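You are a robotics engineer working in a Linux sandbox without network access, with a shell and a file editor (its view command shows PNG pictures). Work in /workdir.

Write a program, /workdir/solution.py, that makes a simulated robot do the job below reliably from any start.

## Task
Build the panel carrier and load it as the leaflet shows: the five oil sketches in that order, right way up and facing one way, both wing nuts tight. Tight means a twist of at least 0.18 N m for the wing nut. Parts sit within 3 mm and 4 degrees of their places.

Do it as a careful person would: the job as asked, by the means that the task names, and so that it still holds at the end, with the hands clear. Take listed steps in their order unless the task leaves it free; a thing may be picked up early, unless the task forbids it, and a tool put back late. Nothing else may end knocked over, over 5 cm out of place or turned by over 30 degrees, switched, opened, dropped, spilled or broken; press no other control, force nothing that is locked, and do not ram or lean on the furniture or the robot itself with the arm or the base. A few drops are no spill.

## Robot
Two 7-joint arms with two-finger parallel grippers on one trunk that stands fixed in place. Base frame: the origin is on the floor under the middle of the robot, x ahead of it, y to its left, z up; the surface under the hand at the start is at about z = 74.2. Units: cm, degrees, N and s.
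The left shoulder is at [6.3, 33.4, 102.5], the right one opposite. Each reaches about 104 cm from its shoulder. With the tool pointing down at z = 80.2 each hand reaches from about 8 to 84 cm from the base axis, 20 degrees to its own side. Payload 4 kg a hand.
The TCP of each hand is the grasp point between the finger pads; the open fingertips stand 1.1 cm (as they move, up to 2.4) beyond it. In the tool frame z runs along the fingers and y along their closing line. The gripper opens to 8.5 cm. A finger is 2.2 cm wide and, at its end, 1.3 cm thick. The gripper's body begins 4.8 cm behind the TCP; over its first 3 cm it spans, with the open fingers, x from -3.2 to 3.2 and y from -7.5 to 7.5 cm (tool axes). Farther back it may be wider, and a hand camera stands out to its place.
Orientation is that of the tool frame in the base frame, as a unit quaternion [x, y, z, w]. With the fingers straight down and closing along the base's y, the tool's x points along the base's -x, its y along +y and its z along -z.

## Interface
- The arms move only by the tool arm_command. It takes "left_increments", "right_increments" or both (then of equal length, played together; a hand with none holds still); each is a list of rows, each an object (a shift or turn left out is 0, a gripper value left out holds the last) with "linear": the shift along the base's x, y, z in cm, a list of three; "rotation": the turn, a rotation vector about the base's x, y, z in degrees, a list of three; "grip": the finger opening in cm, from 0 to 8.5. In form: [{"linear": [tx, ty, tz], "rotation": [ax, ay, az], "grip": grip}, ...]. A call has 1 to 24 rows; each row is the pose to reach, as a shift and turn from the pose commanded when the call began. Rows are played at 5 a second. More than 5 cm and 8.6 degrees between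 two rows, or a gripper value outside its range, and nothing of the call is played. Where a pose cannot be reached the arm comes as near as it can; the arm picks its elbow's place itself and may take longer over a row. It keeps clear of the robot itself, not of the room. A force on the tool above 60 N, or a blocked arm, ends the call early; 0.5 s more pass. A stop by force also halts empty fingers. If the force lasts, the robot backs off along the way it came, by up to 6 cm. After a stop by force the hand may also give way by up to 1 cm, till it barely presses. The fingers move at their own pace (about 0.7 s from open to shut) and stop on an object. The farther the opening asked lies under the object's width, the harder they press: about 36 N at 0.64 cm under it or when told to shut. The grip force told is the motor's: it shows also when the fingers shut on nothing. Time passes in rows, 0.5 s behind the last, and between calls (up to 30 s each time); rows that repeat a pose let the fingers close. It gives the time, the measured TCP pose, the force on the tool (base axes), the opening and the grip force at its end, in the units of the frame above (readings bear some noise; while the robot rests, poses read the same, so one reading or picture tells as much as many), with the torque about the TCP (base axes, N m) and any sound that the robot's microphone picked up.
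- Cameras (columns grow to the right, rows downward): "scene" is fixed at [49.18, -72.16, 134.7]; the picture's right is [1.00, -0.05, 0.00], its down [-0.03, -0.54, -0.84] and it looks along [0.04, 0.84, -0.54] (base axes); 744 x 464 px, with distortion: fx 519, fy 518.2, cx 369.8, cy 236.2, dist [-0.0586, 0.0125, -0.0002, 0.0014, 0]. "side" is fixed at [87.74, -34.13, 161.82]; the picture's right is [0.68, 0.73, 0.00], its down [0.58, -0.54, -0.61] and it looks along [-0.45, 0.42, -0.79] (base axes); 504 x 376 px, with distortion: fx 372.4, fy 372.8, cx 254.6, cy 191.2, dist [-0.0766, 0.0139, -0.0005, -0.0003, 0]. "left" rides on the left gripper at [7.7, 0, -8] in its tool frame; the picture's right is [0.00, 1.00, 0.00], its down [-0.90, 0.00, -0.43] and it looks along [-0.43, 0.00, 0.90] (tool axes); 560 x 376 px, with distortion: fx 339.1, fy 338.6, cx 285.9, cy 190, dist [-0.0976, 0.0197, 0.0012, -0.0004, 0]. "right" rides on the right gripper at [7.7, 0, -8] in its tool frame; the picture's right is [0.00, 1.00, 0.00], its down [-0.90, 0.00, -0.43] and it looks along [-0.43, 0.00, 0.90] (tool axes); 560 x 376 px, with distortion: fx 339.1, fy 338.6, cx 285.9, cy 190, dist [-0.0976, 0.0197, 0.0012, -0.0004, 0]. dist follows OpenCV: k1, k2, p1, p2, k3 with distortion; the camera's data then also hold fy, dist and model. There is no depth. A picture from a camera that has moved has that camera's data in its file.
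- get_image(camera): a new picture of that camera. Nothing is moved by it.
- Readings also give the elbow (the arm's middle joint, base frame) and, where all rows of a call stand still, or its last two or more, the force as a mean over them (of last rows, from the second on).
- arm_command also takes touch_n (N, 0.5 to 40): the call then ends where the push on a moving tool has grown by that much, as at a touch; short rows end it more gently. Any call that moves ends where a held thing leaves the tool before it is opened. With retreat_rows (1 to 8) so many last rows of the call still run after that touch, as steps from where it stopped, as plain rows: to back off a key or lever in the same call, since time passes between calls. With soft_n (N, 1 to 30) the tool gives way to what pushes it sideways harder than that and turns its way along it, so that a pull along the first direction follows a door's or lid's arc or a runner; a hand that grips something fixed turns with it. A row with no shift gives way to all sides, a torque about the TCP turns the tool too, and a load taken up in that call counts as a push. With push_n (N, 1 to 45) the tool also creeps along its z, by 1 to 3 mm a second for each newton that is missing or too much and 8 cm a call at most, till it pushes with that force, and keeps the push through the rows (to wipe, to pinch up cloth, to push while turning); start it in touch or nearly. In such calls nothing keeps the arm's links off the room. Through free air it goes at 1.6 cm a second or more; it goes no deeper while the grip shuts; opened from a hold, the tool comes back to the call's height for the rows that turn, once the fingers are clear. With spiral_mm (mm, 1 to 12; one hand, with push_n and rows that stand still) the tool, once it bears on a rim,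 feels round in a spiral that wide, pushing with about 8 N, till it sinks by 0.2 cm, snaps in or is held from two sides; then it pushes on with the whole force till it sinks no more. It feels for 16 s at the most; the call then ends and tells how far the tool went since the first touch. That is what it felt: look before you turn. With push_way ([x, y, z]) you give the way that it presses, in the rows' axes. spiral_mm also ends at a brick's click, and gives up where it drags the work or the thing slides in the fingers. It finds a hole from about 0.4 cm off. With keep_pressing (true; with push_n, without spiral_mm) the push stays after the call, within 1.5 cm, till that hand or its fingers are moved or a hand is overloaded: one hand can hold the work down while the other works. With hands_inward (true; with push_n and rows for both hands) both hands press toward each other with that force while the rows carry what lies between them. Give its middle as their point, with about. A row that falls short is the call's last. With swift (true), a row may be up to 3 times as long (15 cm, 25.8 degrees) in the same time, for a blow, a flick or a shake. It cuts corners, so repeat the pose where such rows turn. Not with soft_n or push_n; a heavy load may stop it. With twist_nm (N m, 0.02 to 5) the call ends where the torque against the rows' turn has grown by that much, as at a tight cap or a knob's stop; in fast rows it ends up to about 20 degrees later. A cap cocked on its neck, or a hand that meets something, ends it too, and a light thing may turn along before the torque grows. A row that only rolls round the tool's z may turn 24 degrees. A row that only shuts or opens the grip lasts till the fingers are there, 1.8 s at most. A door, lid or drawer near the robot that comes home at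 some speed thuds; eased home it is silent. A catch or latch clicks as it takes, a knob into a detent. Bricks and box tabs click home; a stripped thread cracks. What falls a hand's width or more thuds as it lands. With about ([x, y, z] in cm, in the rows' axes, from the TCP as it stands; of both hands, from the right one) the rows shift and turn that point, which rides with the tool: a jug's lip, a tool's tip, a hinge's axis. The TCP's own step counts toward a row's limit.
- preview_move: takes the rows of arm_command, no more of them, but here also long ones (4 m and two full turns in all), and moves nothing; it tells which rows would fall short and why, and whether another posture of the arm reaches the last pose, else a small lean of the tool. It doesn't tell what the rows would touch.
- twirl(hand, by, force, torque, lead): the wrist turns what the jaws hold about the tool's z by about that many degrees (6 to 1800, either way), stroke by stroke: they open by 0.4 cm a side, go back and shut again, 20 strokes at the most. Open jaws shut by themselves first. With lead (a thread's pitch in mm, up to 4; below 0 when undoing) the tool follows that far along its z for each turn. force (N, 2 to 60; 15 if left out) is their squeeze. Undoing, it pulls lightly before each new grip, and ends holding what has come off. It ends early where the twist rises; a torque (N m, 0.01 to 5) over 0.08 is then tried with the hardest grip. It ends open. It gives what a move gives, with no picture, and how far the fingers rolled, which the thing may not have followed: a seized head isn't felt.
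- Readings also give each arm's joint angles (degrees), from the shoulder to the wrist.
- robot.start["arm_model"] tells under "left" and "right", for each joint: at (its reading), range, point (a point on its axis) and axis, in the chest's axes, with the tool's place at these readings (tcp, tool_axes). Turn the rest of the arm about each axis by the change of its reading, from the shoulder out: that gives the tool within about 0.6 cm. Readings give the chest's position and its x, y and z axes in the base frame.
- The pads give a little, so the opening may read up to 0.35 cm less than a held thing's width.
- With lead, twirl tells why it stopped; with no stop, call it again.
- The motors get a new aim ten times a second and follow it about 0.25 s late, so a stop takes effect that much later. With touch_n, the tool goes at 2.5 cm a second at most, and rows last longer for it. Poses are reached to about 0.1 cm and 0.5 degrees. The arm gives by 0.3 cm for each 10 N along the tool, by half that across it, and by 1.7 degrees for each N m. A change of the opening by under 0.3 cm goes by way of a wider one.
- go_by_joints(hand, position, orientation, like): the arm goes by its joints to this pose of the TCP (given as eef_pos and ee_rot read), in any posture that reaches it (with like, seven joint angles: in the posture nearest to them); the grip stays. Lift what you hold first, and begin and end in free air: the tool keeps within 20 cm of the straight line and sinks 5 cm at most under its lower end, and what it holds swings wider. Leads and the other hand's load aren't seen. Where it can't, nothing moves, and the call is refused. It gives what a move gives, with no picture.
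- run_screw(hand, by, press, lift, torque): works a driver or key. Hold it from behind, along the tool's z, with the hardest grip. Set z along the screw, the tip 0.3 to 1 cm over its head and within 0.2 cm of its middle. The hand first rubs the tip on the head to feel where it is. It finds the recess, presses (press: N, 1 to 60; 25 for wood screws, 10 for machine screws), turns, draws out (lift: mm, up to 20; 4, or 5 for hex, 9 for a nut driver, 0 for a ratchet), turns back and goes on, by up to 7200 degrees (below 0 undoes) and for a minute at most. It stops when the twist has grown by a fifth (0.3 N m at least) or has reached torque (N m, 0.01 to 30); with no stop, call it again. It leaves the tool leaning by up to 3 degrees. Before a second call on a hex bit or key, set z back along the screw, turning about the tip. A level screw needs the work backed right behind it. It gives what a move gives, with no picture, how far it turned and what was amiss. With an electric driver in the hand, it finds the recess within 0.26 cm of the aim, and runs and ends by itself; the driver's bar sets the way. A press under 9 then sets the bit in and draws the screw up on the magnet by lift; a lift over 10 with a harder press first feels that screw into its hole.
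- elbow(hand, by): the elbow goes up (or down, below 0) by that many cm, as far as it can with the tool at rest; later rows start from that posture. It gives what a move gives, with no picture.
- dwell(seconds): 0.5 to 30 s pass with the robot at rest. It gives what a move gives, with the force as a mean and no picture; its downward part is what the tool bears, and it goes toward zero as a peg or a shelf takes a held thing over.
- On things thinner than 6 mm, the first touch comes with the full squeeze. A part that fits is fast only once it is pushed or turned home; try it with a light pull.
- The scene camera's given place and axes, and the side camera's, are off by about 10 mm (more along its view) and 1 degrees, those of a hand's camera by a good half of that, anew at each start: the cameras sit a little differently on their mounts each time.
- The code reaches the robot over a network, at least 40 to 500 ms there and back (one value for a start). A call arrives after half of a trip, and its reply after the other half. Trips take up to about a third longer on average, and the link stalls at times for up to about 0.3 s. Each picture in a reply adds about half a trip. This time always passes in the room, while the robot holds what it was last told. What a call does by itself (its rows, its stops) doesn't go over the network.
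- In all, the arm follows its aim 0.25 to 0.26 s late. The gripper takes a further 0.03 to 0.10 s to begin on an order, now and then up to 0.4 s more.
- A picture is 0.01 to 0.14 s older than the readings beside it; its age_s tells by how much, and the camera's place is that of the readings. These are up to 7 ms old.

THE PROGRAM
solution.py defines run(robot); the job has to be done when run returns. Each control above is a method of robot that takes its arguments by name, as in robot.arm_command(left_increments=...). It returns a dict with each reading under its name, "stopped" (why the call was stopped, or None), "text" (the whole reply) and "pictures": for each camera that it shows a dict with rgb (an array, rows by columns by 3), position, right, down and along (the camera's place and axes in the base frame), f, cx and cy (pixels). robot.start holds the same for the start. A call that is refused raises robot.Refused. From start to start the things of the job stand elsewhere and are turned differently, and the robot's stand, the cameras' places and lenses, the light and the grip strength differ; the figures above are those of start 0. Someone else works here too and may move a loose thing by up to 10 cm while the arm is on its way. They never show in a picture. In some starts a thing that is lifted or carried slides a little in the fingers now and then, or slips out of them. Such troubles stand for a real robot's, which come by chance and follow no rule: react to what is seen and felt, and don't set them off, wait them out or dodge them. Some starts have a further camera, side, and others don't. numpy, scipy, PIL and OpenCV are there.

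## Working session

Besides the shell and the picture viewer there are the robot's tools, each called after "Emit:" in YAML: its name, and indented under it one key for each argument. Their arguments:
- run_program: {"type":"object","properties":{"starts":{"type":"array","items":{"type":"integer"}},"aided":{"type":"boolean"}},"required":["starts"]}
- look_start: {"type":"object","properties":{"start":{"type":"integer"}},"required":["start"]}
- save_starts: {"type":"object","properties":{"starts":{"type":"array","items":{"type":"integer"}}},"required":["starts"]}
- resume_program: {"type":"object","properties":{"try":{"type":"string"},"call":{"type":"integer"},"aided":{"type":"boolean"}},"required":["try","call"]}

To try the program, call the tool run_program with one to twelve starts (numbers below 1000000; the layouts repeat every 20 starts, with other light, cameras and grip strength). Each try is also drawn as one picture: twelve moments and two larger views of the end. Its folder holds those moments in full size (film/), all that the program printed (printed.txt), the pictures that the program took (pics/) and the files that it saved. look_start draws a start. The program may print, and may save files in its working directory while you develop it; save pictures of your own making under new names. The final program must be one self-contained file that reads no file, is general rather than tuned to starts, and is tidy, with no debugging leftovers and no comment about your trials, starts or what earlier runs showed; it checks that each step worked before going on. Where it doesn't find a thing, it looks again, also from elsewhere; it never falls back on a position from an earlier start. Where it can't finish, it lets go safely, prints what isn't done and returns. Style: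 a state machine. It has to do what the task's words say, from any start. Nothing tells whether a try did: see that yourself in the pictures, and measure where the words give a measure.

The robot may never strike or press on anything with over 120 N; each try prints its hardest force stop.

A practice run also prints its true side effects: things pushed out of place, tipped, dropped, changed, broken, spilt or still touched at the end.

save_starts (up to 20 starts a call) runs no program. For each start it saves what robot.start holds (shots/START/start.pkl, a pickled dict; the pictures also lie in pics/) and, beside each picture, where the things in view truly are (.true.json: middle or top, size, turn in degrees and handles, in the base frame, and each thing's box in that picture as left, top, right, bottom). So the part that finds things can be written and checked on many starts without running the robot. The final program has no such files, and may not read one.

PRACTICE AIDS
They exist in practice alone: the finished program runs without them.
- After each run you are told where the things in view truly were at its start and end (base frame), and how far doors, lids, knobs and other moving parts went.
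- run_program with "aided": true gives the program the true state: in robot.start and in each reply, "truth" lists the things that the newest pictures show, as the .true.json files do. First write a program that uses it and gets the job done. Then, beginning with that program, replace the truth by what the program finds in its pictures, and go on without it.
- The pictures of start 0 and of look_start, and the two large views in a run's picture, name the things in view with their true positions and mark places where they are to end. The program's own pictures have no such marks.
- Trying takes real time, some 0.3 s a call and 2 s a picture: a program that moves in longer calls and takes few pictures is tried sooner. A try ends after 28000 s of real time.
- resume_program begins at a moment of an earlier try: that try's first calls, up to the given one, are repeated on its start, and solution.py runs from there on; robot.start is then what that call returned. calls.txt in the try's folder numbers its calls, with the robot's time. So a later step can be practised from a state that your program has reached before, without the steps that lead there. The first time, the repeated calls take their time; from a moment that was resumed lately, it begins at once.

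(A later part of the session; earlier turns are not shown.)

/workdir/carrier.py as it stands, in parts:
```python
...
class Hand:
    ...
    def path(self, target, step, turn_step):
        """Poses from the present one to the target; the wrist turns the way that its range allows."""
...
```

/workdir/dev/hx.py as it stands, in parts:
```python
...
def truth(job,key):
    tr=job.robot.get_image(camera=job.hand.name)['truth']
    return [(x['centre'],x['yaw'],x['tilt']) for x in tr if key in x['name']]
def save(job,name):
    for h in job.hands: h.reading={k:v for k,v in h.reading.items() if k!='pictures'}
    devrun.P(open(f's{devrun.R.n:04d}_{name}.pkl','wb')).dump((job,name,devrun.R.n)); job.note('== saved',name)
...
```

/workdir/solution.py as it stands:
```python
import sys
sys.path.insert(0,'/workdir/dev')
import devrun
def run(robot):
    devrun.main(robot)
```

```bash
cd /workdir; cp dev/final_v12.py solution.py; n=$(grep -n "SETBACK carry" runs/067_start117/log.txt | cut -d: -f1); tail -n +$((n-16)) runs/067_start117/log.txt | cut -c1-220 | head -120; ls runs/067_start117/*.pkl | tail -12 | xargs -n1 basename | tr '\n' ' '
```

```text
294 p69 == check t=706 real=781
295 p70 check handle [-0.07 -0.07 0.10 | 0.2 -0.0 -0.0] 0.79 0.50
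295 p70 carrier [-0.01 -0.02 -0.01 | 0.0 -0.0 -0.2] 0.50 0.41
295 p70 == choose t=706 real=782
295 p70 == pick t=706 real=784
295 p70 transfer nut left [69.60 9.96 74.24 | 0.0 0.0 138.4] [8.62 0.00 13.16 | 0.0 0.0 130.0] [-0.00 0.00 3.53 | 0.0 180.0 0.0] 2.58
298 p71 loose nut [0.02 -0.04 0.00 | 0.0 0.0 -0.3] 0.79 0.67
298 p71 facing None
302 p72 loose nut [0.04 0.01 0.00 | 0.0 0.0 0.0] 0.74 0.51
302 p72 loose nut [-0.02 -0.00 0.00 | 0.0 0.0 -0.0] 0.77 0.62
305 p72 gripped None 0.43 31.40 [0.15 0.08 -0.09 | 0.3 -0.0 -0.1]
306 p73 held [0.01 0.03 0.00 | 0.0 -0.0 -0.0] 0.57 0.22
306 p73 == lift t=731 real=802
307 p73 lifted None [ 0.7 -0.2  0.3] 30.80
307 p73 == carry t=735 real=806
309 p73 LOST [60.56 5.56 95.24 | 7.7 -2.9 -175.2] 0.00 stopped in row 8 (left hand): the held thing left the tool; the commanded pose is now the measured one
309 p73 SETBACK carry the nut left the fingers
309 p73 == recover t=739 real=809
311 p73 == search t=742 real=811
319 p77 review nut 0.79
319 p77 hunt nut (0.40 0.39  61) (0.37 0.36  63) (0.34 0.35  121) (0.37 0.47 S 0)
319 p77 search nut [77.66 9.79 74.24 | 0.0 0.0 166.2] [77.66  9.79 75.36]  
319 p77 == choose t=757 real=830
319 p77 == rescue t=757 real=830
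319 p77 == pick t=757 real=833
319 p77 transfer nut right [72.90 -8.35 74.25 | -0.0 -0.0 103.0] [71.60 -7.80 74.24 | 0.0 0.0 30.0] [0.00 0.30 2.69 | 119.3 -119.3 15.7] 7.45
323 p78 loose nut [0.01 0.02 -0.01 | 0.0 -0.0 1.0] 0.81 0.87
323 p78 facing None
327 p79 loose nut [-0.00 -0.01 0.00 | 0.0 0.0 -0.3] 0.63 0.67
327 p79 loose nut [-0.00 0.00 0.00 | 0.0 0.0 0.1] 0.70 0.76
330 p79 gripped None 0.00 28.20 [0.05 -0.06 0.01 | 0.0 -0.1 -0.0]
332 p79 SETBACK pick the fingers did not get hold of the nut
332 p79 == recover t=802 real=864
333 p79 == search t=804 real=865
341 p83 review nut 0.44
341 p83 hunt nut (0.49 0.62  42) (0.20 0.36  98) (0.14 0.46  93) (0.44 0.71  21) (0.16 0.44  101) (0.16 0.39  92) (0.49 0.77  21) (0.17 0.46  101) (0.13 0.44  116) (0.49 0.79  21) (0.07 0.52  77) (0.37 0.57  140) (0.47 0
341 p83 search nut [66.07 -13.48 74.24 | 0.0 0.0 126.5] [ 66.07 -13.48  75.36]  
341 p83 == choose t=820 real=883
341 p83 == rescue t=820 real=884
341 p83 == pick t=820 real=888
341 p83 transfer nut right [66.07 -13.48 74.24 | 0.0 0.0 126.5] [66.00 -16.20 74.24 | 0.0 0.0 120.0] [-0.53 0.00 3.68 | 0.0 165.0 0.0] 3.44
345 p84 loose nut [0.06 0.02 0.00 | 0.0 0.0 0.1] 0.80 0.49
345 p84 facing None
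349 p85 loose nut [0.04 -0.01 0.00 | 0.0 0.0 0.1] 0.76 0.65
349 p85 loose nut [-0.01 0.00 0.00 | 0.0 0.0 -0.0] 0.78 0.62
352 p85 gripped None 0.40 31.40 [0.08 -0.07 -0.05 | 0.3 -0.3 0.2]
352 p85 == lift t=860 real=915
353 p85 lifted None [-0.8  0.4 -0.5] 31.50
353 p85 == set_down t=864 real=920
358 p85 lower stopped in row 9 (right hand): the force on the tool changed by as much as was asked; the commanded pose now lies on the row's line, as far along as the tool got [0.04 0.01 0.01 | -0.1 -0.0 0.0] [ 1.1 -0.2 
358 p85 == release t=880 real=939
360 p85 == choose t=884 real=942
360 p85 == search t=884 real=942
369 p89 hunt nut (0.67 0.83  2) (0.38 0.44  122) (0.08 0.41  113) (0.67 0.81 R 0) (0.11 0.46 R 118) (0.17 0.40 R 118) (0.20 0.38 R 118) (0.60 0.61 R 0) (0.20 0.36 R 118) (0.60 0.61 R 0) (0.18 0.42 R 118) (0.67 0.82 S 0)
369 p89 search nut [66.04 -16.23 74.24 | 0.0 0.0 119.7] [ 66.04 -16.23  75.36]  
369 p89 == choose t=900 real=968
369 p89 == pick t=900 real=968
369 p89 transfer nut right [66.04 -16.23 74.24 | 0.0 0.0 119.7] [-8.62 0.00 13.16 | -0.0 -0.0 -170.0] [-0.00 0.00 3.53 | 0.0 180.0 0.0] 0.97
373 p90 loose nut [0.06 0.06 0.00 | 0.0 0.0 0.2] 0.80 0.64
373 p90 facing None
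377 p91 loose nut [0.02 -0.03 0.00 | 0.0 0.0 -0.1] 0.72 0.51
377 p91 loose nut [-0.01 0.01 0.00 | 0.0 0.0 0.1] 0.75 0.59
380 p91 gripped None 0.39 31.20 [0.04 -0.09 -0.05 | 0.2 -0.2 -0.1]
381 p92 held [-0.02 0.04 0.00 | 0.0 -0.0 0.0] 0.56 0.21
381 p92 == lift t=939 real=1004
382 p92 lifted None [ 0.3 -0.5  0.3] 31.10
382 p92 == carry t=944 real=1010
386 p93 slide [-0.00 0.03 0.03 | 0.0 -0.0 -0.0] 0.76 0.39
386 p93 carrier [-0.05 -0.03 -0.05 | -0.0 -0.1 0.0] 0.66 0.68
388 p94 slide [-0.00 0.00 0.03 | 0.0 0.0 -0.0] 0.54 0.50
388 p94 carrier [0.00 0.01 0.01 | 0.0 -0.0 -0.0] 0.56 0.60
388 p94 == start_nut t=957 real=1033
389 p94 align [-0.02 -0.02 1.05 | 0.2 0.2 0.1] None
390 p94 lower stopped in row 4 (right hand): the force on the tool changed by as much as was asked; the commanded pose now lies on the row's line, as far along as the tool got [0.00 -0.03 0.83 | -0.3 -0.1 0.1] [-0.3 -0.3
391 p94 spiral None [0.00 -0.02 0.80 | -0.3 -0.1 -0.9] [-0.26 -0.77  4.73]
392 p94 turned None [-0.21 0.09 0.78 | 0.1 0.3 176.1] [-4.  -4.1  4.9] [-0.04  0.12 -0.06]
393 p94 pull stopped in row 6 (right hand): the force on the tool changed by as much as was asked; the commanded pose now lies on the row's line, as far along as the tool got [-0.21 0.08 0.77 | -0.2 -0.0 176.2] [-2.  -2.
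394 p94 == straddle t=989 real=1116
398 p95 carrier [-0.07 0.01 0.00 | 0.0 0.0 0.1] 0.61 0.56
401 p95 == stroke t=1003 real=1129
402 p95 stroke 0 None [0.06 -0.08 3.78 | -33.1 -176.6 0.5] [0.  0.4 0.2] [-0.03 -0.01  0.  ] 1.25
407 p95 == stroke t=1015 real=1145
408 p95 stroke 1 None [0.23 -0.09 3.86 | -32.7 -176.7 0.5] [-0.8 -1.3  1.7] [-0.09  0.08  0.05] 1.22
413 p95 == stroke t=1027 real=1160
414 p95 stroke 2 None [0.30 -0.02 3.85 | -33.0 -176.8 0.7] [ 2.3  0.9 -0.9] [ 0.02 -0.05  0.03] 1.24
419 p95 == stroke t=1039 real=1176
420 p95 stroke 3 None [0.15 -0.08 3.79 | -32.7 -176.4 -0.6] [ 0.5 -0.6  0.3] [0.02 0.   0.03] 1.20
420 p95 == straddle t=1043 real=1184
424 p96 carrier [-0.02 -0.04 0.01 | -0.0 0.0 -0.2] 0.53 0.50
427 p96 == stroke t=1056 real=1198
428 p96 stroke 4 None [0.28 -0.03 3.93 | -33.3 -176.7 1.1] [0.  0.1 1.4] [0.01 0.03 0.  ] 1.19
433 p96 == stroke t=1069 real=1214
434 p96 stroke 5 None [0.29 -0.04 3.96 | 33.1 176.7 -0.6] [-1.4 -0.3  0.8] [ 0.05 -0.05 -0.02] 1.22
439 p96 == stroke t=1080 real=1229
440 p96 stroke 6 None [0.19 -0.16 3.87 | -32.8 -176.9 0.4] [-2.7 -1.2  2. ] [-0.03  0.09  0.04] 1.25
445 p96 == stroke t=1092 real=1246
446 p96 stroke 7 None [0.13 -0.05 3.79 | -32.6 -176.4 0.1] [ 0.2  0.4 -0.4] [-0.02  0.02  0.02] 1.24
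446 p96 == straddle t=1098 real=1258
450 p97 carrier [0.02 0.02 -0.01 | -0.0 -0.0 -0.1] 0.52 0.48
453 p97 == stroke t=1112 real=1272
454 p97 stroke 8 None [0.17 -0.10 3.79 | 32.6 176.6 0.7] [ 0.4  0.2 -0.9] [-0.01 -0.04  0.02] 1.26
459 p97 == stroke t=1127 real=1294
460 p97 stroke 9 None [0.20 -0.07 3.73 | 33.4 176.7 0.3] [-0.2 -0.3 -1. ] [0.   0.   0.03] 1.26
465 p97 == stroke t=1141 real=1315
466 p97 stroke 10 None [0.13 -0.07 3.79 | 33.2 176.5 0.0] [ 1.3  0.1 -0.1] [-0.02 -0.02  0.06] 1.21
471 p97 == stroke t=1156 real=1338
472 p97 stroke 11 stopped in row 5 (right hand): the torque grew by the amount asked; the commanded pose is now the measured one [0.06 0.02 3.75 | 174.4 -44.5 -0.2] [ 0.2  0.2 -0.2] [ 0.01 -0.01 -0.02] 1.16
473 p97 step 244.31 [0.65 0.21 0.01] [0.03 0.02 0.06] 1.31
474 p97 step 240.58 [0.18 0.14 0.08] [ 0.01 -0.03  0.15] 1.38
475 p97 step 236.59 [ 0.15  0.29 -0.03] [ 0.03 -0.04  0.13] 1.39
476 p97 step 232.75 [-0.8   0.22 -2.6 ] [-0.03  0.04  0.21] 1.46
477 p97 step 229.06 [-1.51 -1.31 -1.59] [0.01 0.05 0.22] 1.48
478 p97 step 224.93 [-2.58 -1.03  0.02] [-0.07  0.05  0.26] 1.48
479 p97 step 220.96 [-1.89 -0.75 -0.54] [0.   0.05 0.29] 1.54
480 p97 step 219.54 [-1.99 -0.75 -0.44] [0.   0.04 0.31] 1.54
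482 p97 == choose t=1174 real=1369
482 p97 == rescue t=1174 real=1369
482 p97 == pick t=1174 real=1378
482 p97 transfer nut left [77.68 9.69 74.24 | -0.0 0.0 160.9] [74.40 14.60 74.24 | 0.0 0.0 60.0] [0.95 0.67 3.71 | 158.1 49.8 -42.4] 6.66
487 p98 loose nut [0.03 -0.14 0.00 | -0.0 -0.0 25.2] 0.43 0.51
s0611_choose.pkl s0611_search.pkl s0620_choose.pkl s0620_drag.pkl s0620_rescue.pkl s0626_choose.pkl s0626_search.pkl s0635_choose.pkl s0635_finish.pkl s0635_give_up.pkl s0635_put_back.pkl s0635_rescue.pkl 
```

```bash
cd /workdir; sed -n 1,130p src/f_plan.py
```

```text
# ---------------------------------------------------------------- choosing a hand and a grasp

STROKE_START, LIFT, BACK_OFF = 280.0, 8.0, 6.0


class Grip:
    """One way to hold a kind of part.

    width: between the pads; opening: to come down with; grasps: tool poses in the part's frame, each with a cost;
    looks: level shifts of the tool, in its own axes, that show the seat well.
    """

    def __init__(self, width, opening, grasps, looks=((-4, 0), (0, 0))):
        self.width, self.opening, self.looks = width, opening, looks
        self.grasps = [(tips @ pose(-fingertip(width) * UP), cost) for tips, cost in grasps]
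        pads = [np.vstack(ends) for ends in zip(fingers(opening)[::3], fingers(width)[::3])]
        self.hand_shape = Shape(pads + hand_solids(opening), spacing=0.7)


def from_above(tips, middle, pitches=(0,), yaws=(0, 180)):
    """Poses of the fingertips over a part's centre of mass.

    tips: their least height over its foot; middle: the height at which the pads bear; pitches, yaws: turns of the
    hand about its closing line and about the vertical, the best pitch first.
    """
    for pitch, yaw in itertools.product(pitches, yaws):
        tool = pointing_down(middle * UP, yaw, pitch)
        yield tool @ pose((middle - tips - 1.1 * abs(tool[2, 0])) / -tool[2, 2] * UP), abs(pitch - pitches[0]) / 5


def from_aside(point, yaw, pitches, beyond, aside=0.0, mirrors=(np.eye(4),)):
    """Poses of the fingertips a length beyond and beside a point of a part, and beyond its mirror images."""
    for pitch, mirror, half, roll in itertools.product(pitches, mirrors, *[(np.eye(4), HALF_TURN)] * 2):
        yield mirror @ half @ pointing_down(point, yaw, pitch) @ pose((aside, 0, beyond)) @ roll, 6.0


def off_centre(grasps, shifts):
    return [(pose((shift, 0, 0)) @ tips, cost + abs(shift)) for tips, cost in grasps for shift in shifts]


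# The first grip of each kind is the one for fitting; the others only serve to fetch a part from an awkward place.
GRIPS = {
    BOARD: [Grip(2.4, 4.2, from_above(7.4, 9.1, (0, 15, -10)), looks=((-7, 0), (0, 0))),
            Grip(2.4, 4.2, from_above(7.4, 9.1, (30, -25))),
            Grip(2.4, 4.2, from_aside((-3.7, 0, 9.0), 0, (30, 45, 60), 1.5, mirrors=(np.eye(4), FLIP)))],
    SKETCH: [Grip(0.4, 2.2, from_above(6.6, 8.3, (5, 15, 25, -12)), looks=((-5, 4), (-2, 0))),
             Grip(0.4, 1.8, off_centre(from_above(7.5, 8.8, (5, 20, -12, -25)), (0, -2.5, 2.5, -4, 4, -5.2, 5.2))),
             Grip(0.4, 2.0, from_aside((-5.8, 0, 8.5), 0, (30, 45, 60), 1.4))],
    HANDLE: [Grip(0.9, 3.0, from_above(1.9, GRIP_Z, (-15, -25, 0)), looks=((-2, 4), (0, 0))),
             Grip(0.9, 3.0, from_above(2.4, GRIP_Z, (20, 35, -35))),
             Grip(0.9, 2.4, from_aside((4.5, 0, 2.5), 90, (60, -60, 88, -88), 0.45))],
    NUT: [Grip(0.4, 2.2, from_above(1.15, 1.7)),
          Grip(0.4, 2.2, from_above(1.1, 1.7, (15, -15, 30, -30))),
          Grip(3.72, 5.2, from_above(0.3, 1.58, (0, 15, -15, 30, -30, 45, -45), yaws=(90, 270))),
          Grip(0.4, 4.2, from_above(1.1, 1.7, (15, -15, 30, -30), yaws=(35, 145, 215, 325))),
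          Grip(3.72, 5.2, from_aside((0, 0, 1.58), 90, (70, 88, 94), 0.22, 0.7)),
          Grip(3.72, 5.2, from_aside((0, 0, 1.58), 90, (45, 60, 75, 88), 0.55, 0.68,
                                     [pose(turn=a * UP) for a in (-17, 17)])),
          Grip(3.72, 5.2, from_aside((0, 0, 1.58), 90, (0, 20, 40, 60, 80, 110, 125, 150, 170), 0.15))],
}


def strain(hand, tool):
    """How ill a pose suits an arm; infinite where the arm cannot take it."""
    stretch, twist = hand.stretch(tool), abs(hand.twist(tool) - 180)
    if not LEAST_REACH < stretch < FULL_REACH or twist > 162 or apply(tool, -WRIST_BACK * UP)[0] < 15:
        return math.inf
    bend, roll = hand.wrist_angles(tool)
    if bend > 112 or roll > 165:
        return math.inf
    return max(0, stretch - 62) ** 2 / 25 + max(0, 38 - stretch) ** 2 / 25 + (twist / 130) ** 4


def cramp(scene, hand_shape, tools, *left_out, least=0.2):
    """How little room a hand has at some poses; infinite where it has less than the least."""
    room = math.inf
    for tool in tools:
        room = min(room, scene.room(hand_shape, tool, *left_out))
        if room < least:
            return math.inf
    return 30 * max(0.0, 1.0 - room)


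def corridor(tool, slanting):
    """Poses on the way to a tool pose: straight down to it, or down and then along its axis."""
    if not slanting:
        return [lifted(tool, height) for height in (0, 3, 6, 10)]
    return [lifted(tool @ pose(-back * UP), height) for back, height in ((0, 0), (3, 0), (BACK_OFF, 0), (BACK_OFF, 7))]


class Transfer:
    """Taking a part with a hand and a grasp (a pose in the part's frame) to a seat in a host's frame."""

    def __init__(self, part, hand, grip, grasp, host, seat):
        self.part, self.hand, self.grip, self.grasp, self.host, self.seat = part, hand, grip, grasp, host, seat
        self.cost, self.failures, self.full_overlap = 0.0, 0, self.overlap()

    @property
    def fitting(self):
        return self.host.shape is BASE

    @property
    def slanting(self):
        """Whether the hand comes along its own axis, and not straight down."""
        return self.part.astray or not self.fitting

    @property
    def entry(self):
        """How far over its seat the part first meets what guides it."""
        if not self.fitting:
            return STAND.high[2] - SLOT_Z if self.part.colour else 0.0
        return (HOUSING_Z + BOARD_TOP if self.part.colour else ROD_TOP) - self.seat[2, 3]

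    def take(self, back=0.0):
        """The tool's pose for taking the part, a length back on its way there."""
        tool = self.part.pose @ self.grasp
        return tool @ pose(-back * UP) if self.slanting else lifted(tool, back)

    def put(self, height=0.0):
        """The tool's pose with the part in its seat, raised by a height."""
        return lifted(self.host.pose @ self.seat @ self.grasp, height)

    def held_pose(self):
        return self.hand.tool @ inverse(self.grasp)

    def misfit(self):
        """The held part's pose in the frame of its seat."""
        return inverse(self.host.pose @ self.seat) @ self.held_pose()
```

```bash
cd /workdir; n=$(grep -n "^487 p98 loose" runs/067_start117/log.txt | cut -d: -f1); tail -n +$n runs/067_start117/log.txt | grep -v -E "== (choose|rescue|search)|facing" | cut -c1-210 | head -70; python - <<'E'
import json
for l in open('/workdir/runs/067_start117/truth.jsonl'):
    n,p,t=json.loads(l)
    if n>309:
        nuts=[(x.get('middle'),x.get('turn_deg',x.get('turned'))) for x in t if 'nut' in x.get('name','')]
        if p%4==1: print(n,p,nuts)
print(t[0].keys())
E
```

```text
487 p98 loose nut [0.03 -0.14 0.00 | -0.0 -0.0 25.2] 0.43 0.51
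491 p99 loose nut [-0.06 -0.36 0.00 | 0.0 0.0 -1.2] 0.40 0.64
491 p99 loose nut [0.01 0.02 0.00 | 0.0 0.0 0.3] 0.37 0.57
491 p99 SETBACK pick the nut is not where it was
491 p99 == recover t=1207 real=1407
500 p103 hunt nut (1.03 0.47  47) (1.00 0.58  117) (1.02 0.45  47) (1.00 0.60  117) (0.23 0.37  109) (1.02 0.60 R 118) (0.59 0.42 R 0) (0.48 0.45 R 90) (0.58 0.44 R 0) (0.60 0.43 R 180) (0.59 0.43 R 0) (1.01 0.
500 p103 search nut [77.04 9.54 75.46 | 48.2 129.7 78.7] [77.69 10.29 74.94] astray 
500 p103 == drag t=1225 real=1438
500 p103 drag nut left [76.74 10.20 78.39 | 166.5 -44.6 29.4] [73.52 8.21 78.39 | -174.9 -15.3 -30.8] 19
504 p103 dragged fell short [73.49 10.18 76.80 | 176.7 -0.4 31.4] [-0.3 -2.   3.4]
505 p103 dragged None [73.38 8.44 76.80 | -174.6 -15.8 -30.7] [-3.   0.8  5.4]
515 p107 hunt nut (0.85 0.69  75) (0.00 0.36  134) (0.69 0.36  24) (0.88 0.71  97) (0.04 0.37  132) (0.69 0.41  22) (0.88 0.73  97) (0.70 0.45  23) (0.88 0.72  97) (0.24 0.37  128) (0.65 0.39  44) (0.83 0.58 R 
515 p107 search nut [77.48 9.33 75.46 | 45.9 131.3 79.7] [78.09 10.11 74.94] astray 
515 p107 == drag t=1278 real=1501
515 p107 drag nut left [77.14 10.02 78.40 | 166.5 -44.6 29.4] [73.92 8.02 78.40 | -174.9 -15.3 -30.8] 19
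519 p107 dragged fell short [74.06 10.11 76.80 | -177.1 0.0 -32.1] [ 1.1 -0.3  3.8]
520 p107 dragged None [73.62 8.25 76.77 | -175.1 -15.0 -30.2] [-1.2  0.9  3.3]
530 p111 hunt nut (0.88 0.69  98) (0.06 0.40  133) (0.79 0.55  83) (0.16 0.45  145) (0.67 0.46  30) (0.88 0.71  98) (0.15 0.45  146) (0.69 0.40  24) (0.77 0.59  84) (0.07 0.42  133) (0.62 0.43  29) (0.84 0.58 R
530 p111 search nut [77.37 9.11 75.19 | 44.1 111.2 98.8] [78.09  9.95 75.05] astray 
530 p111 == drag t=1332 real=1562
530 p111 drag nut left [77.14 10.10 78.18 | 166.5 -44.6 29.4] [73.76 8.75 78.18 | -174.9 -15.3 -30.8] 19
534 p111 dragged fell short [73.68 11.02 76.83 | -177.1 0.0 -31.9] [ 1.5 -0.7  3.1]
535 p111 dragged None [73.58 8.95 76.83 | -174.8 -15.1 -29.9] [-1.9  1.8  4.2]
545 p115 hunt nut (0.86 0.59  129) (0.31 0.54  127) (0.83 0.44  39) (0.90 0.78  94) (0.31 0.49  131) (0.79 0.46  29) (0.85 0.60  85) (0.38 0.41  68) (0.82 0.54  140) (0.90 0.58  55) (0.85 0.54  141) (0.21 0.45 
545 p115 search nut [77.08 9.45 75.09 | 15.5 106.0 96.5] [77.71 10.37 75.09] astray 
545 p115 == drag t=1383 real=1622
545 p115 drag nut left [77.01 10.53 78.15 | 166.5 -44.6 29.4] [73.57 8.64 78.15 | -174.9 -15.3 -30.8] 19
549 p115 dragged fell short [73.68 10.66 76.79 | -177.1 0.2 -31.8] [ 2.4 -1.4  3.9]
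550 p115 dragged None [73.31 8.89 76.82 | -174.6 -15.3 -30.1] [-2.3  0.6  4.9]
560 p119 hunt nut (0.92 0.71  98) (0.29 0.53  136) (0.94 0.52  43) (0.89 0.68  92) (0.29 0.51  132) (0.94 0.54  43) (0.92 0.69  96) (0.27 0.56  142) (0.94 0.54  44) (0.97 0.58  49) (0.25 0.40  88) (0.81 0.57  1
560 p119 search nut [77.13 9.44 75.09 | 15.9 105.8 96.2] [77.77 10.37 75.09] astray 
560 p119 == drag t=1436 real=1683
560 p119 drag nut left [77.06 10.52 78.15 | 166.5 -44.6 29.4] [73.63 8.63 78.15 | -174.9 -15.3 -30.8] 19
564 p119 dragged fell short [73.71 10.63 76.80 | 176.7 -0.4 31.8] [ 1.8 -1.4  3.4]
565 p119 dragged None [73.46 8.93 76.78 | -174.5 -15.8 -30.0] [-2.8  2.5  6.1]
575 p123 hunt nut (0.92 0.72  98) (0.24 0.55  144) (0.94 0.53  43) (0.87 0.69  77) (0.20 0.55  86) (0.81 0.51  140) (0.95 0.53  53) (0.85 0.51  139) (0.14 0.46  47) (0.86 0.65 R 90) (0.35 0.45 R 180) (0.61 0.43
575 p123 search nut [77.18 9.45 75.09 | 15.2 106.2 96.7] [77.8  10.38 75.09] astray 
575 p123 == drag t=1489 real=1744
575 p123 drag nut left [77.10 10.54 78.15 | 166.5 -44.6 29.4] [73.66 8.65 78.15 | -174.9 -15.3 -30.8] 19
579 p123 dragged fell short [73.67 10.74 76.82 | 177.0 0.1 31.8] [ 1.9 -1.2  3.6]
580 p123 dragged None [73.57 8.77 76.80 | -174.9 -14.9 -29.9] [-2.9  1.3  4.7]
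590 p127 hunt nut (0.90 0.75  95) (0.27 0.53  140) (0.91 0.52  50) (0.85 0.60  129) (0.30 0.53  128) (0.79 0.45  27) (0.85 0.59  129) (0.25 0.52  142) (0.90 0.61  61) (0.90 0.77  94) (0.27 0.54  139) (0.77 0.43
590 p127 search nut [77.25 9.47 75.09 | 15.3 106.1 96.7] [77.88 10.4  75.09] astray 
590 p127 == drag t=1540 real=1805
590 p127 drag nut left [77.17 10.56 78.15 | 166.5 -44.6 29.4] [73.74 8.67 78.15 | -174.9 -15.3 -30.8] 19
594 p127 dragged fell short [73.79 10.76 76.83 | 176.8 -0.0 31.4] [ 2.1 -1.2  3. ]
595 p127 dragged None [73.58 8.84 76.83 | -174.9 -15.7 -30.1] [-3.4  1.6  4.5]
605 p131 hunt nut (0.92 0.73  95) (0.29 0.52  128) (0.79 0.48  28) (0.85 0.59  129) (0.29 0.56  136) (0.91 0.49  47) (0.87 0.63  76) (0.24 0.55  145) (0.93 0.54  43) (0.90 0.71  92) (0.26 0.49  137) (0.92 0.48 
605 p131 search nut [77.37 9.50 75.09 | 15.4 106.1 96.6] [78.   10.42 75.09] astray 
605 p131 == drag t=1593 real=1863
605 p131 drag nut left [77.29 10.58 78.15 | 166.5 -44.6 29.4] [73.86 8.69 78.15 | -174.9 -15.3 -30.8] 19
609 p131 dragged fell short [73.90 10.85 76.85 | 176.7 -0.0 32.0] [ 2.5 -1.4  3.4]
610 p131 dragged None [73.68 8.86 76.81 | -174.6 -15.5 -30.3] [-1.9  1.7  4.7]
620 p135 hunt nut (0.92 0.70  96) (0.23 0.55  145) (0.92 0.52  49) (0.91 0.69  94) (0.28 0.56  137) (0.80 0.42  30) (0.91 0.66  93) (0.94 0.52  37) (0.26 0.52  131) (0.90 0.53  32) (0.16 0.41  47) (0.82 0.56  1
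620 p135 search nut [77.43 9.49 75.09 | 15.4 106.1 96.6] [78.06 10.42 75.09] astray 
620 p135 == drag t=1645 real=1922
620 p135 drag nut left [77.35 10.58 78.15 | 166.5 -44.6 29.4] [73.92 8.69 78.15 | -174.9 -15.3 -30.8] 19
624 p135 dragged fell short [73.94 10.83 76.82 | 177.1 0.2 31.9] [ 2.7 -1.2  4. ]
625 p135 dragged None [73.65 8.79 76.81 | -175.0 -15.9 -30.1] [-3.   1.1  4.9]
635 p139 hunt nut (0.84 0.57  130) (0.25 0.53  142) (0.90 0.52  40) (0.92 0.70  97) (0.27 0.55  140) (0.91 0.49  48) (0.91 0.69  95) (0.24 0.56  145) (0.88 0.45  54) (0.83 0.59  85) (0.93 0.53  40) (0.24 0.53  
635 p139 search nut [77.45 9.46 75.09 | 15.1 106.2 96.8] [78.07 10.39 75.09] astray 
635 p139 == give_up t=1697 real=1977
635 p139 == put_back t=1697 real=1977
635 p139 == finish t=1697 real=1977
636 p139 == end t=1713 real=1990
319 77 [(None, None), (None, None)]
337 81 [(None, None), (None, None)]
349 85 [(None, None), (None, None)]
369 89 [(None, None), (None, None)]
386 93 [(None, None), (None, None)]
450 97 [(None, None), (None, None)]
496 101 [(None, None), (None, None)]
511 105 [(None, None), (None, None)]
526 109 [(None, None), (None, None)]
541 113 [(None, None), (None, None)]
556 117 [(None, None), (None, None)]
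571 121 [(None, None), (None, None)]
586 125 [(None, None), (None, None)]
601 129 [(None, None), (None, None)]
616 133 [(None, None), (None, None)]
631 137 [(None, None), (None, None)]
dict_keys(['name', 'centre', 'size', 'yaw', 'tilt', 'foot_top_z'])
```

```bash
cd /workdir; sed -n 130,345p src/f_plan.py
```

```text
        return inverse(self.host.pose @ self.seat) @ self.held_pose()

    def pads(self):
        """The point between the pads, in the part's frame."""
        return apply(self.grasp, (0, 0, 1.0))

    def slid(self, drop, angle):
        """The grasp after the part has slid down by a length and turned between the pads, about its y axis."""
        return pose(self.pads() + drop * UP, (0, -angle, 0)) @ pose(-self.pads()) @ self.grasp

    def leading_end(self):
        """The end of the part (1 or -1 along its x) that lies under the camera."""
        return np.sign(apply(self.grasp, CAMERA_MOUNT[:3, 3])[0])

    def overlap(self):
        """How far the fingers reach down over the part's top."""
        tips = apply(self.grasp, [(x, 0, fingertip(self.grip.width)) for x in (-1.1, 1.1)])
        return self.part.shape.high[2] - tips[:, 2].min()

    def take_cost(self, scene):
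        hand, tool, shape = self.hand, self.take(), self.grip.hand_shape
        cost = max(strain(hand, lifted(tool, height)) for height in (0, LIFT))
        if self.slanting:
            cost = max(cost, strain(hand, self.take(BACK_OFF)))
        if cost == math.inf or apply(tool, shape.corners)[:, 2].min() < scene.table_z - 0.1:
            return math.inf
        if self.part.colour and self.part.astray:
            cost += (angle_between(tool[:3, 2], -UP) / 25) ** 2
        cost += 15 * sum(np.abs(tool - failed).max() < 0.25 for failed in scene.failed_takes)
        return cost + cramp(scene, shape, corridor(tool, self.slanting), self.part,
                            least=0 if self.part.astray else 0.2)

    def put_strain(self):
        cost = strain(self.hand, self.put(self.entry + 0.8))
        if not self.fitting:
            cost = max(cost, strain(self.hand, corridor(self.put(), True)[-1]))
        elif self.part.shape is NUT:
            cost += abs(self.hand.twist(self.put()) - STROKE_START) / 10
        return cost

    def put_cost(self, scene):
        cost = self.put_strain()
        if cost == math.inf:
            return cost
        tools = corridor(self.put(), not self.fitting)
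        return cost + cramp(scene, self.grip.hand_shape, tools, self.part, *scene.parts_of(self.host))


def plan(scene, hands, part, seats):
    """The easiest transfer of a part to one of some seats in the carrier, or None."""
    options, grip = [], GRIPS[part.shape][0]
    for hand, (grasp, cost) in itertools.product(hands, grip.grasps):
        best = min((Transfer(part, hand, grip, grasp, scene.base, seat) for seat in seats), key=Transfer.put_strain)
        best.cost = cost + best.put_cost(scene)
        if best.cost < math.inf:
            best.cost += best.take_cost(scene)
        options.append(best)
    return cheapest(options)


def cheapest(options):
    return min((option for option in options if option and option.cost < math.inf), key=lambda option: option.cost,
               default=None)


def next_parts(scene):
    """The parts of the leaflet's first step that is not done."""
    steps = [scene.boards, *([scene.sketches[colour]] for colour in scene.order), [scene.handle], scene.nuts]
    return next(filter(None, ([part for part in step if part not in scene.carrier] for step in steps)), [])


def free_seats(scene, part):
    """The places in the carrier that are open to a part, each as a list of poses that are equally right."""
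    if part.shape is BOARD:
        seats = [[upright((side * (ROD_X + BORE_Y), 0, HOUSING_Z), side * 90)] for side in (-1, 1)]
    elif part.shape is NUT:
        seats = [[upright((side * ROD_X, 0, NUT_SEAT_Z), yaw) for yaw in range(0, 360, 10)] for side in (-1, 1)]
    elif part.shape is HANDLE:
        seats = [[upright((0, 0, HOUSING_Z + BOARD_TOP), yaw) for yaw in (0, 180)]]
    else:
        seats = [[pose((0, (2 - scene.order.index(part.colour)) * GROOVE_PITCH, DECK_Z))]]
    filled = [other.pose for other in scene.carrier if other.shape is part.shape]
    return [poses for poses in seats if all(distance(scene.base.pose @ poses[0], place) > 1 for place in filled)]


def plan_fitting(scene, hands, parts):
    """The transfer of one of these like parts into the carrier that leaves the other one easy too, or None."""
    pairings = [[plan(scene, hands, part, seats) for part, seats in zip(parts, order)]
                for order in itertools.permutations(free_seats(scene, parts[0]))]
    return cheapest(min(pairings, key=lambda pairing: sum(option.cost if option else 1000 for option in pairing)))


# ---------------------------------------------------------------- getting a part out of an awkward place

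def footing(shape, grip, grasp):
    """How a part so held is set down on a spot, or None.

    It is set upright, or tipped so little that it rights itself. A nut that cannot be is left to fall on its side.
    """
    start = FLIP if shape is BOARD and grasp[2, 3] < shape.middle[2] else np.eye(4)
    back = -(start @ grasp)[:3, 2]
    for tip in [*range(0, 31 if shape in (HANDLE, NUT) else 1, 2), *range(120, 151 if shape is NUT else 0, 10)]:
        place = pose(turn=tip * unit(np.cross(back, UP))) @ start
        place = lifted(place, -apply(place, shape.corners)[:, 2].min())
        if abs(angle_between(back, UP) - tip) < 69 and apply(place @ grasp, grip.hand_shape.corners)[:, 2].min() > -0.1:
            return place
    return None


def fetchings(scene, hands, part):
    """The ways to take a part and to set it down, as transfers whose seat is their footing."""
    for grip in GRIPS[part.shape]:
        for hand, (grasp, cost) in itertools.product(hands, grip.grasps):
            option = Transfer(part, hand, grip, grasp, scene.table, np.eye(4))
            option.cost = cost + option.take_cost(scene)
            option.seat = footing(part.shape, grip, grasp) if option.cost < math.inf else None
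            if option.seat is not None:
                option.cost += 0 if stands(part.shape, option.seat, 45) else 20
                yield option


def is_handy(scene, hands, part, place):
    """Whether a part that rests at a place could with ease be fitted or, if it does not stand there, be stood up."""
    with scene.supposing(part, right_way_up(part.shape, place), astray=not stands(part.shape, place)):
        if not part.astray:
            options = [plan_fitting(scene, hands, [part])]
        else:
            options = itertools.chain([plan_hoist(scene, hands, part)], fetchings(scene, hands, part))
        return any(option and option.cost < 9 for option in options)


def free_spots(scene, part):
    """Upright poses on the table with room round the part, the nearest first."""
    terrain = Terrain(scene, part)
    roomy = (terrain.room > part.shape.radius + 2) & (terrain.inset > part.shape.radius + 3)
    points = terrain.plan.points(scene.table_z)[::4, ::4][roomy[::4, ::4]]
    for point in sorted(points, key=lambda point: np.linalg.norm(point - part.middle)):
        for yaw in range(0, 360, 30):
            yield upright(point, yaw)


def plan_relay(scene, hands, part):
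    """A transfer of the part to a spot on the table where it is handy, or None."""
    ways = sorted(fetchings(scene, hands, part), key=lambda way: way.cost)[:6]
    for spot in itertools.islice(free_spots(scene, part), 1500 if ways else 0):
        relays = [Transfer(part, way.hand, way.grip, way.grasp, scene.table, spot @ way.seat) for way in ways]
        for relay, way in zip(relays, ways):
            relay.cost = way.cost + relay.put_cost(scene)
        relay = cheapest(relays)
        if relay and relay.cost < ways[0].cost + 12:
            if is_handy(scene, hands, part, settled(part.shape, relay.seat, scene.table_z)):
                return relay
    return None


def plan_return(scene, hands, sketch):
    """A transfer of a fallen sketch to its slot in the stand, or None."""
    relays = []
    for way, turn in itertools.product(fetchings(scene, hands, sketch), (np.eye(4), HALF_TURN)):
        relays.append(Transfer(sketch, way.hand, way.grip, way.grasp, scene.table, scene.slot(sketch) @ turn))
        relays[-1].cost = way.cost + relays[-1].put_cost(scene)
    return cheapest(relays)


SHUT_HAND = Shape(hand_solids(0.0), spacing=0.7)
NIP, NIP_LEAN, SWIVEL, ARMS_APART = np.array([0.0, 9.0, 1.5]), 15.0, 65.0, 22.0


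def crowding(hands, tools):
    """How near to each other the arms are at two tool poses; infinite where they are too near."""
    first, second = (hand.limb(tool) for hand, tool in zip(hands, tools))
    gap = cKDTree(first).query(second)[0].min()
    return max(0.0, ARMS_APART + 3 - gap) * 2 if gap > ARMS_APART else math.inf


class Hoist:
    """Standing a flat board up: a corner of each hand's shut fingers nips a side of it near one end, so lightly that
    the board swivels between them, and they swing that end up over the other. At the last they turn with it.

    hinge: on the table, with x along the edge that stays there and y along the board; tilt: the hands' about that x.
    """

    def __init__(self, scene, hands, board, hinge, tilt):
        self.board, self.hinge, self.tilt = board, hinge, tilt
        self.goal = right_way_up(BOARD, hinge @ pose(turn=(90, 0, 0)) @ inverse(hinge) @ board.pose)
        self.cost, self.grasps = 0.0 if scene.room(BOARD, self.goal, board) > 0.5 else math.inf, []
        for hand in hands:
            if self.cost < math.inf:
                cost, grasp = self._easiest_grasp(scene, hand)
                self.cost += cost
                self.grasps.append(grasp)
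        for nip in self.nips(3):
            if self.cost < math.inf:
                self.cost += crowding(hands, [nip @ grasp for grasp in self.grasps])

    def outward(self, hand):
        return self.hinge[:3, 0] * np.sign(self.hinge[1, 0]) * hand.side

    def nips(self, count):
        """The poses of the point between the nips, on an arc that closes in a little to keep the foot on the table."""
        return [self.hinge @ pose(apply(pose(turn=(angle, 0, 0)), NIP - (0, 0.4 * angle / 90, 0)),
                                  (self.tilt + max(0, angle - SWIVEL), 0, 0)) for angle in np.linspace(0, 90, count)]

    def _easiest_grasp(self, scene, hand):
        side, nips, options = np.sign(self.outward(hand) @ self.hinge[:3, 0]), self.nips(4), []
        for yaw in range(45, 360, 90):
            tool = pose(turn=(0, side * NIP_LEAN, 0)) @ pointing_down((0, 0, 0), yaw)
            tips = apply(tool, np.vstack(fingers(0)[::3]))
            grasp = pose((side * BOARD.high[0], 0, 0) - tips[np.argmin(side * tips[:, 0])]) @ tool
            if apply(nips[0] @ grasp, SHUT_HAND.corners)[:, 2].min() > scene.table_z + 0.1:
                overhang = max(0.0, 3 - (side * apply(grasp, SHUT_HAND.corners)[:, 0]).min())
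                options.append((2 * overhang + np.mean([strain(hand, nip @ grasp) for nip in nips]), grasp))
        for cost, grasp in sorted((option for option in options if option[0] < math.inf), key=lambda option: option[0]):
            tools = [pose(self.outward(hand)) @ nip @ grasp for nip in nips]
            cost += cramp(scene, SHUT_HAND, tools + [lifted(tools[0], 6)], self.board)
            if cost < math.inf:
```

```bash
cd /workdir; sed -n 358,412p src/f_plan.py; python - <<'E'
import json
for l in open('/workdir/runs/067_start117/truth.jsonl'):
    n,p,t=json.loads(l)
    if n>309 and p%4==1:
        print(n,p,[(x['centre'],x['yaw'],x['tilt']) for x in t if 'nut' in x['name'] and x['centre'][2]<80], [(x['centre'],x['yaw'],x['size']) for x in t if 'leaf' in x['name']] if p==101 else '')
from PIL import Image, ImageDraw
import glob,os
fs=sorted(glob.glob('/workdir/runs/067_start117/pics/*_left.png')+glob.glob('/workdir/runs/067_start117/pics/*_right.png'))
fs=[f for f in fs if not os.path.basename(f).startswith('000')]
print(len(fs))
W,H=560,376
im=Image.new('RGB',(W*2,H*2))
for k,p in enumerate((75,99,101,106)):
    a=Image.open(fs[p-1]).convert('RGB'); ImageDraw.Draw(a).text((4,4),f'p{p}',fill='yellow'); im.paste(a,(W*(k%2),H*(k//2)))
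im.save('/tmp/m.png')
E
```

```text
class Drag:
    """Sliding a part over the table under a hand's fingertips. tools: where they touch it, and their way from there."""

    def __init__(self, part, hand, opening, tools, goal):
        self.part, self.hand, self.opening, self.tools, self.goal = part, hand, opening, tools, goal


def pressings(scene, hands, part, opening):
    """The ways to set a hand's fingertips on top of a part, as (hand, tool), the easiest first."""
    plan = Plan(part.middle[:2] - 3, part.middle[:2] + 3.1, 0.25)
    tops = relief(part.shape.at(part.pose), plan.xy, 0)[1]
    best = np.unravel_index(np.argmax(tops - 0.3 * np.linalg.norm(plan.xy - part.middle[:2], axis=2)), tops.shape)
    shape, options = Shape(hand_solids(opening), spacing=0.7), []
    for hand, yaw, pitch in itertools.product(hands, range(0, 360, 30), (0, 20, -20, -35)):
        tool = pointing_down((*plan.xy[best], tops[best]), yaw, pitch) @ pose(-fingertip(opening) * UP)
        slope = abs(tool[:3, 1] @ part.pose[:3, 1]) if opening else 0
        cost = max(strain(hand, lifted(tool, height)) for height in (0, LIFT)) + abs(pitch) / 5 + 20 * slope
        if cost < math.inf:
            options.append((cost + cramp(scene, shape, corridor(tool, False), part), hand, tool))
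    return [(hand, tool) for cost, hand, tool in sorted(options, key=lambda option: option[0]) if cost < math.inf]


def plan_drag(scene, hands, part):
    """A drag of the part, by the freest way, to a place where it can be taken or stood up. Else None."""
    opening = 7.5 if part.shape is BOARD else 0.0
    terrain, start, flat = Terrain(scene, part), part.middle, settled(part.shape, part.pose, scene.table_z)
    if part.shape is NUT and tilt_of(flat) > 170:
        flat = settled(NUT, flat @ turned(np.eye(4), NUT.middle, (60, 0, 0)), scene.table_z)
    sink = apply(flat, part.shape.middle)[2] - start[2]
    ways = pressings(scene, hands, part, opening)
    for hand, tool in ways[:2] + [way for way in ways if way[0] is not ways[0][0]][:1]:
        toll = sum(terrain.depth(terrain.blocked(solids, start)) for solids in (
            part.shape.at(flat), part.shape.at(part.pose), [apply(tool, solid) for solid in hand_solids(opening)]))
        wrists = terrain.plan.points(start[2]) + (apply(tool, -WRIST_BACK * UP) - start - hand.shoulder)
        stretch = np.linalg.norm(wrists, axis=2)
        toll += np.maximum(5 - terrain.inset, 0) + np.maximum(np.maximum(stretch - EASY_REACH, NEAR_REACH - stretch), 0)
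        roomy = (terrain.room > part.shape.radius + 2) & (terrain.inset > part.shape.radius + 2) & (toll == 0)
        for route in itertools.islice(terrain.routes(start, 1 + 20 * toll, roomy), 40):
            for turn in (0, 20, -20, 40, -40, 60, -60, 80, -80):
                goal, end = (turned(pose((*route[-1], 0)) @ place, (*(start[:2] + route[-1]), 0), turn * UP)
                             for place in (flat, lifted(tool, sink)))
                if strain(hand, end) > 6 or abs(hand.twist(tool) + turn - hand.twist(end)) > 90:
                    continue
                if np.linalg.norm(route[-1]) + abs(turn) / 10 > 2 and is_handy(scene, hands, part, goal):
                    tools = [pose((*shift, 0)) @ tool for shift in route]
                    # The part follows a turn only while it slides, so it is also led round in small circles.
                    tools += [pose((math.sin(angle * np.pi / 10), 1 - math.cos(angle * np.pi / 10), 0))
                              @ turned(tools[-1], apply(goal, part.shape.middle), angle * UP)
                              for angle in np.linspace(0, turn, 1 + 6 * abs(turn) // 20)]
                    return Drag(part, hand, opening, tools, goal)
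    return None
319 77 [([77.6, 10.4, 74.9], -40.0, 118), ([72.9, -8.2, 75.3], 103.0, 0)] 
337 81 [([77.6, 10.4, 74.9], -40.0, 118), ([66.1, -13.4, 75.3], 126.0, 0)] 
349 85 [([77.6, 10.4, 74.9], -40.0, 118), ([66.1, -13.4, 75.3], 126.0, 0)] 
369 89 [([77.6, 10.4, 74.9], -40.0, 118), ([66.0, -16.1, 75.3], 120.0, 0)] 
386 93 [([77.6, 10.4, 74.9], -40.0, 118)] 
450 97 [([77.6, 10.4, 74.9], -40.0, 118)] 
496 101 [([77.6, 10.4, 74.9], -40.0, 118)] [([88.6, 3.2, 87.5], -98.0, [42.0, 19.3, 26.5])]
511 105 [([77.9, 10.1, 75.0], -36.0, 90)] 
526 109 [([78.0, 10.0, 75.0], -38.0, 90)] 
541 113 [([77.7, 10.4, 75.0], -37.0, 90)] 
556 117 [([77.7, 10.3, 75.0], -36.0, 90)] 
571 121 [([77.8, 10.3, 75.0], -37.0, 90)] 
586 125 [([77.9, 10.3, 75.0], -37.0, 90)] 
601 129 [([78.0, 10.4, 75.0], -36.0, 90)] 
616 133 [([78.0, 10.4, 75.0], -36.0, 90)] 
631 137 [([78.1, 10.4, 75.0], -35.0, 90)] 
139
```

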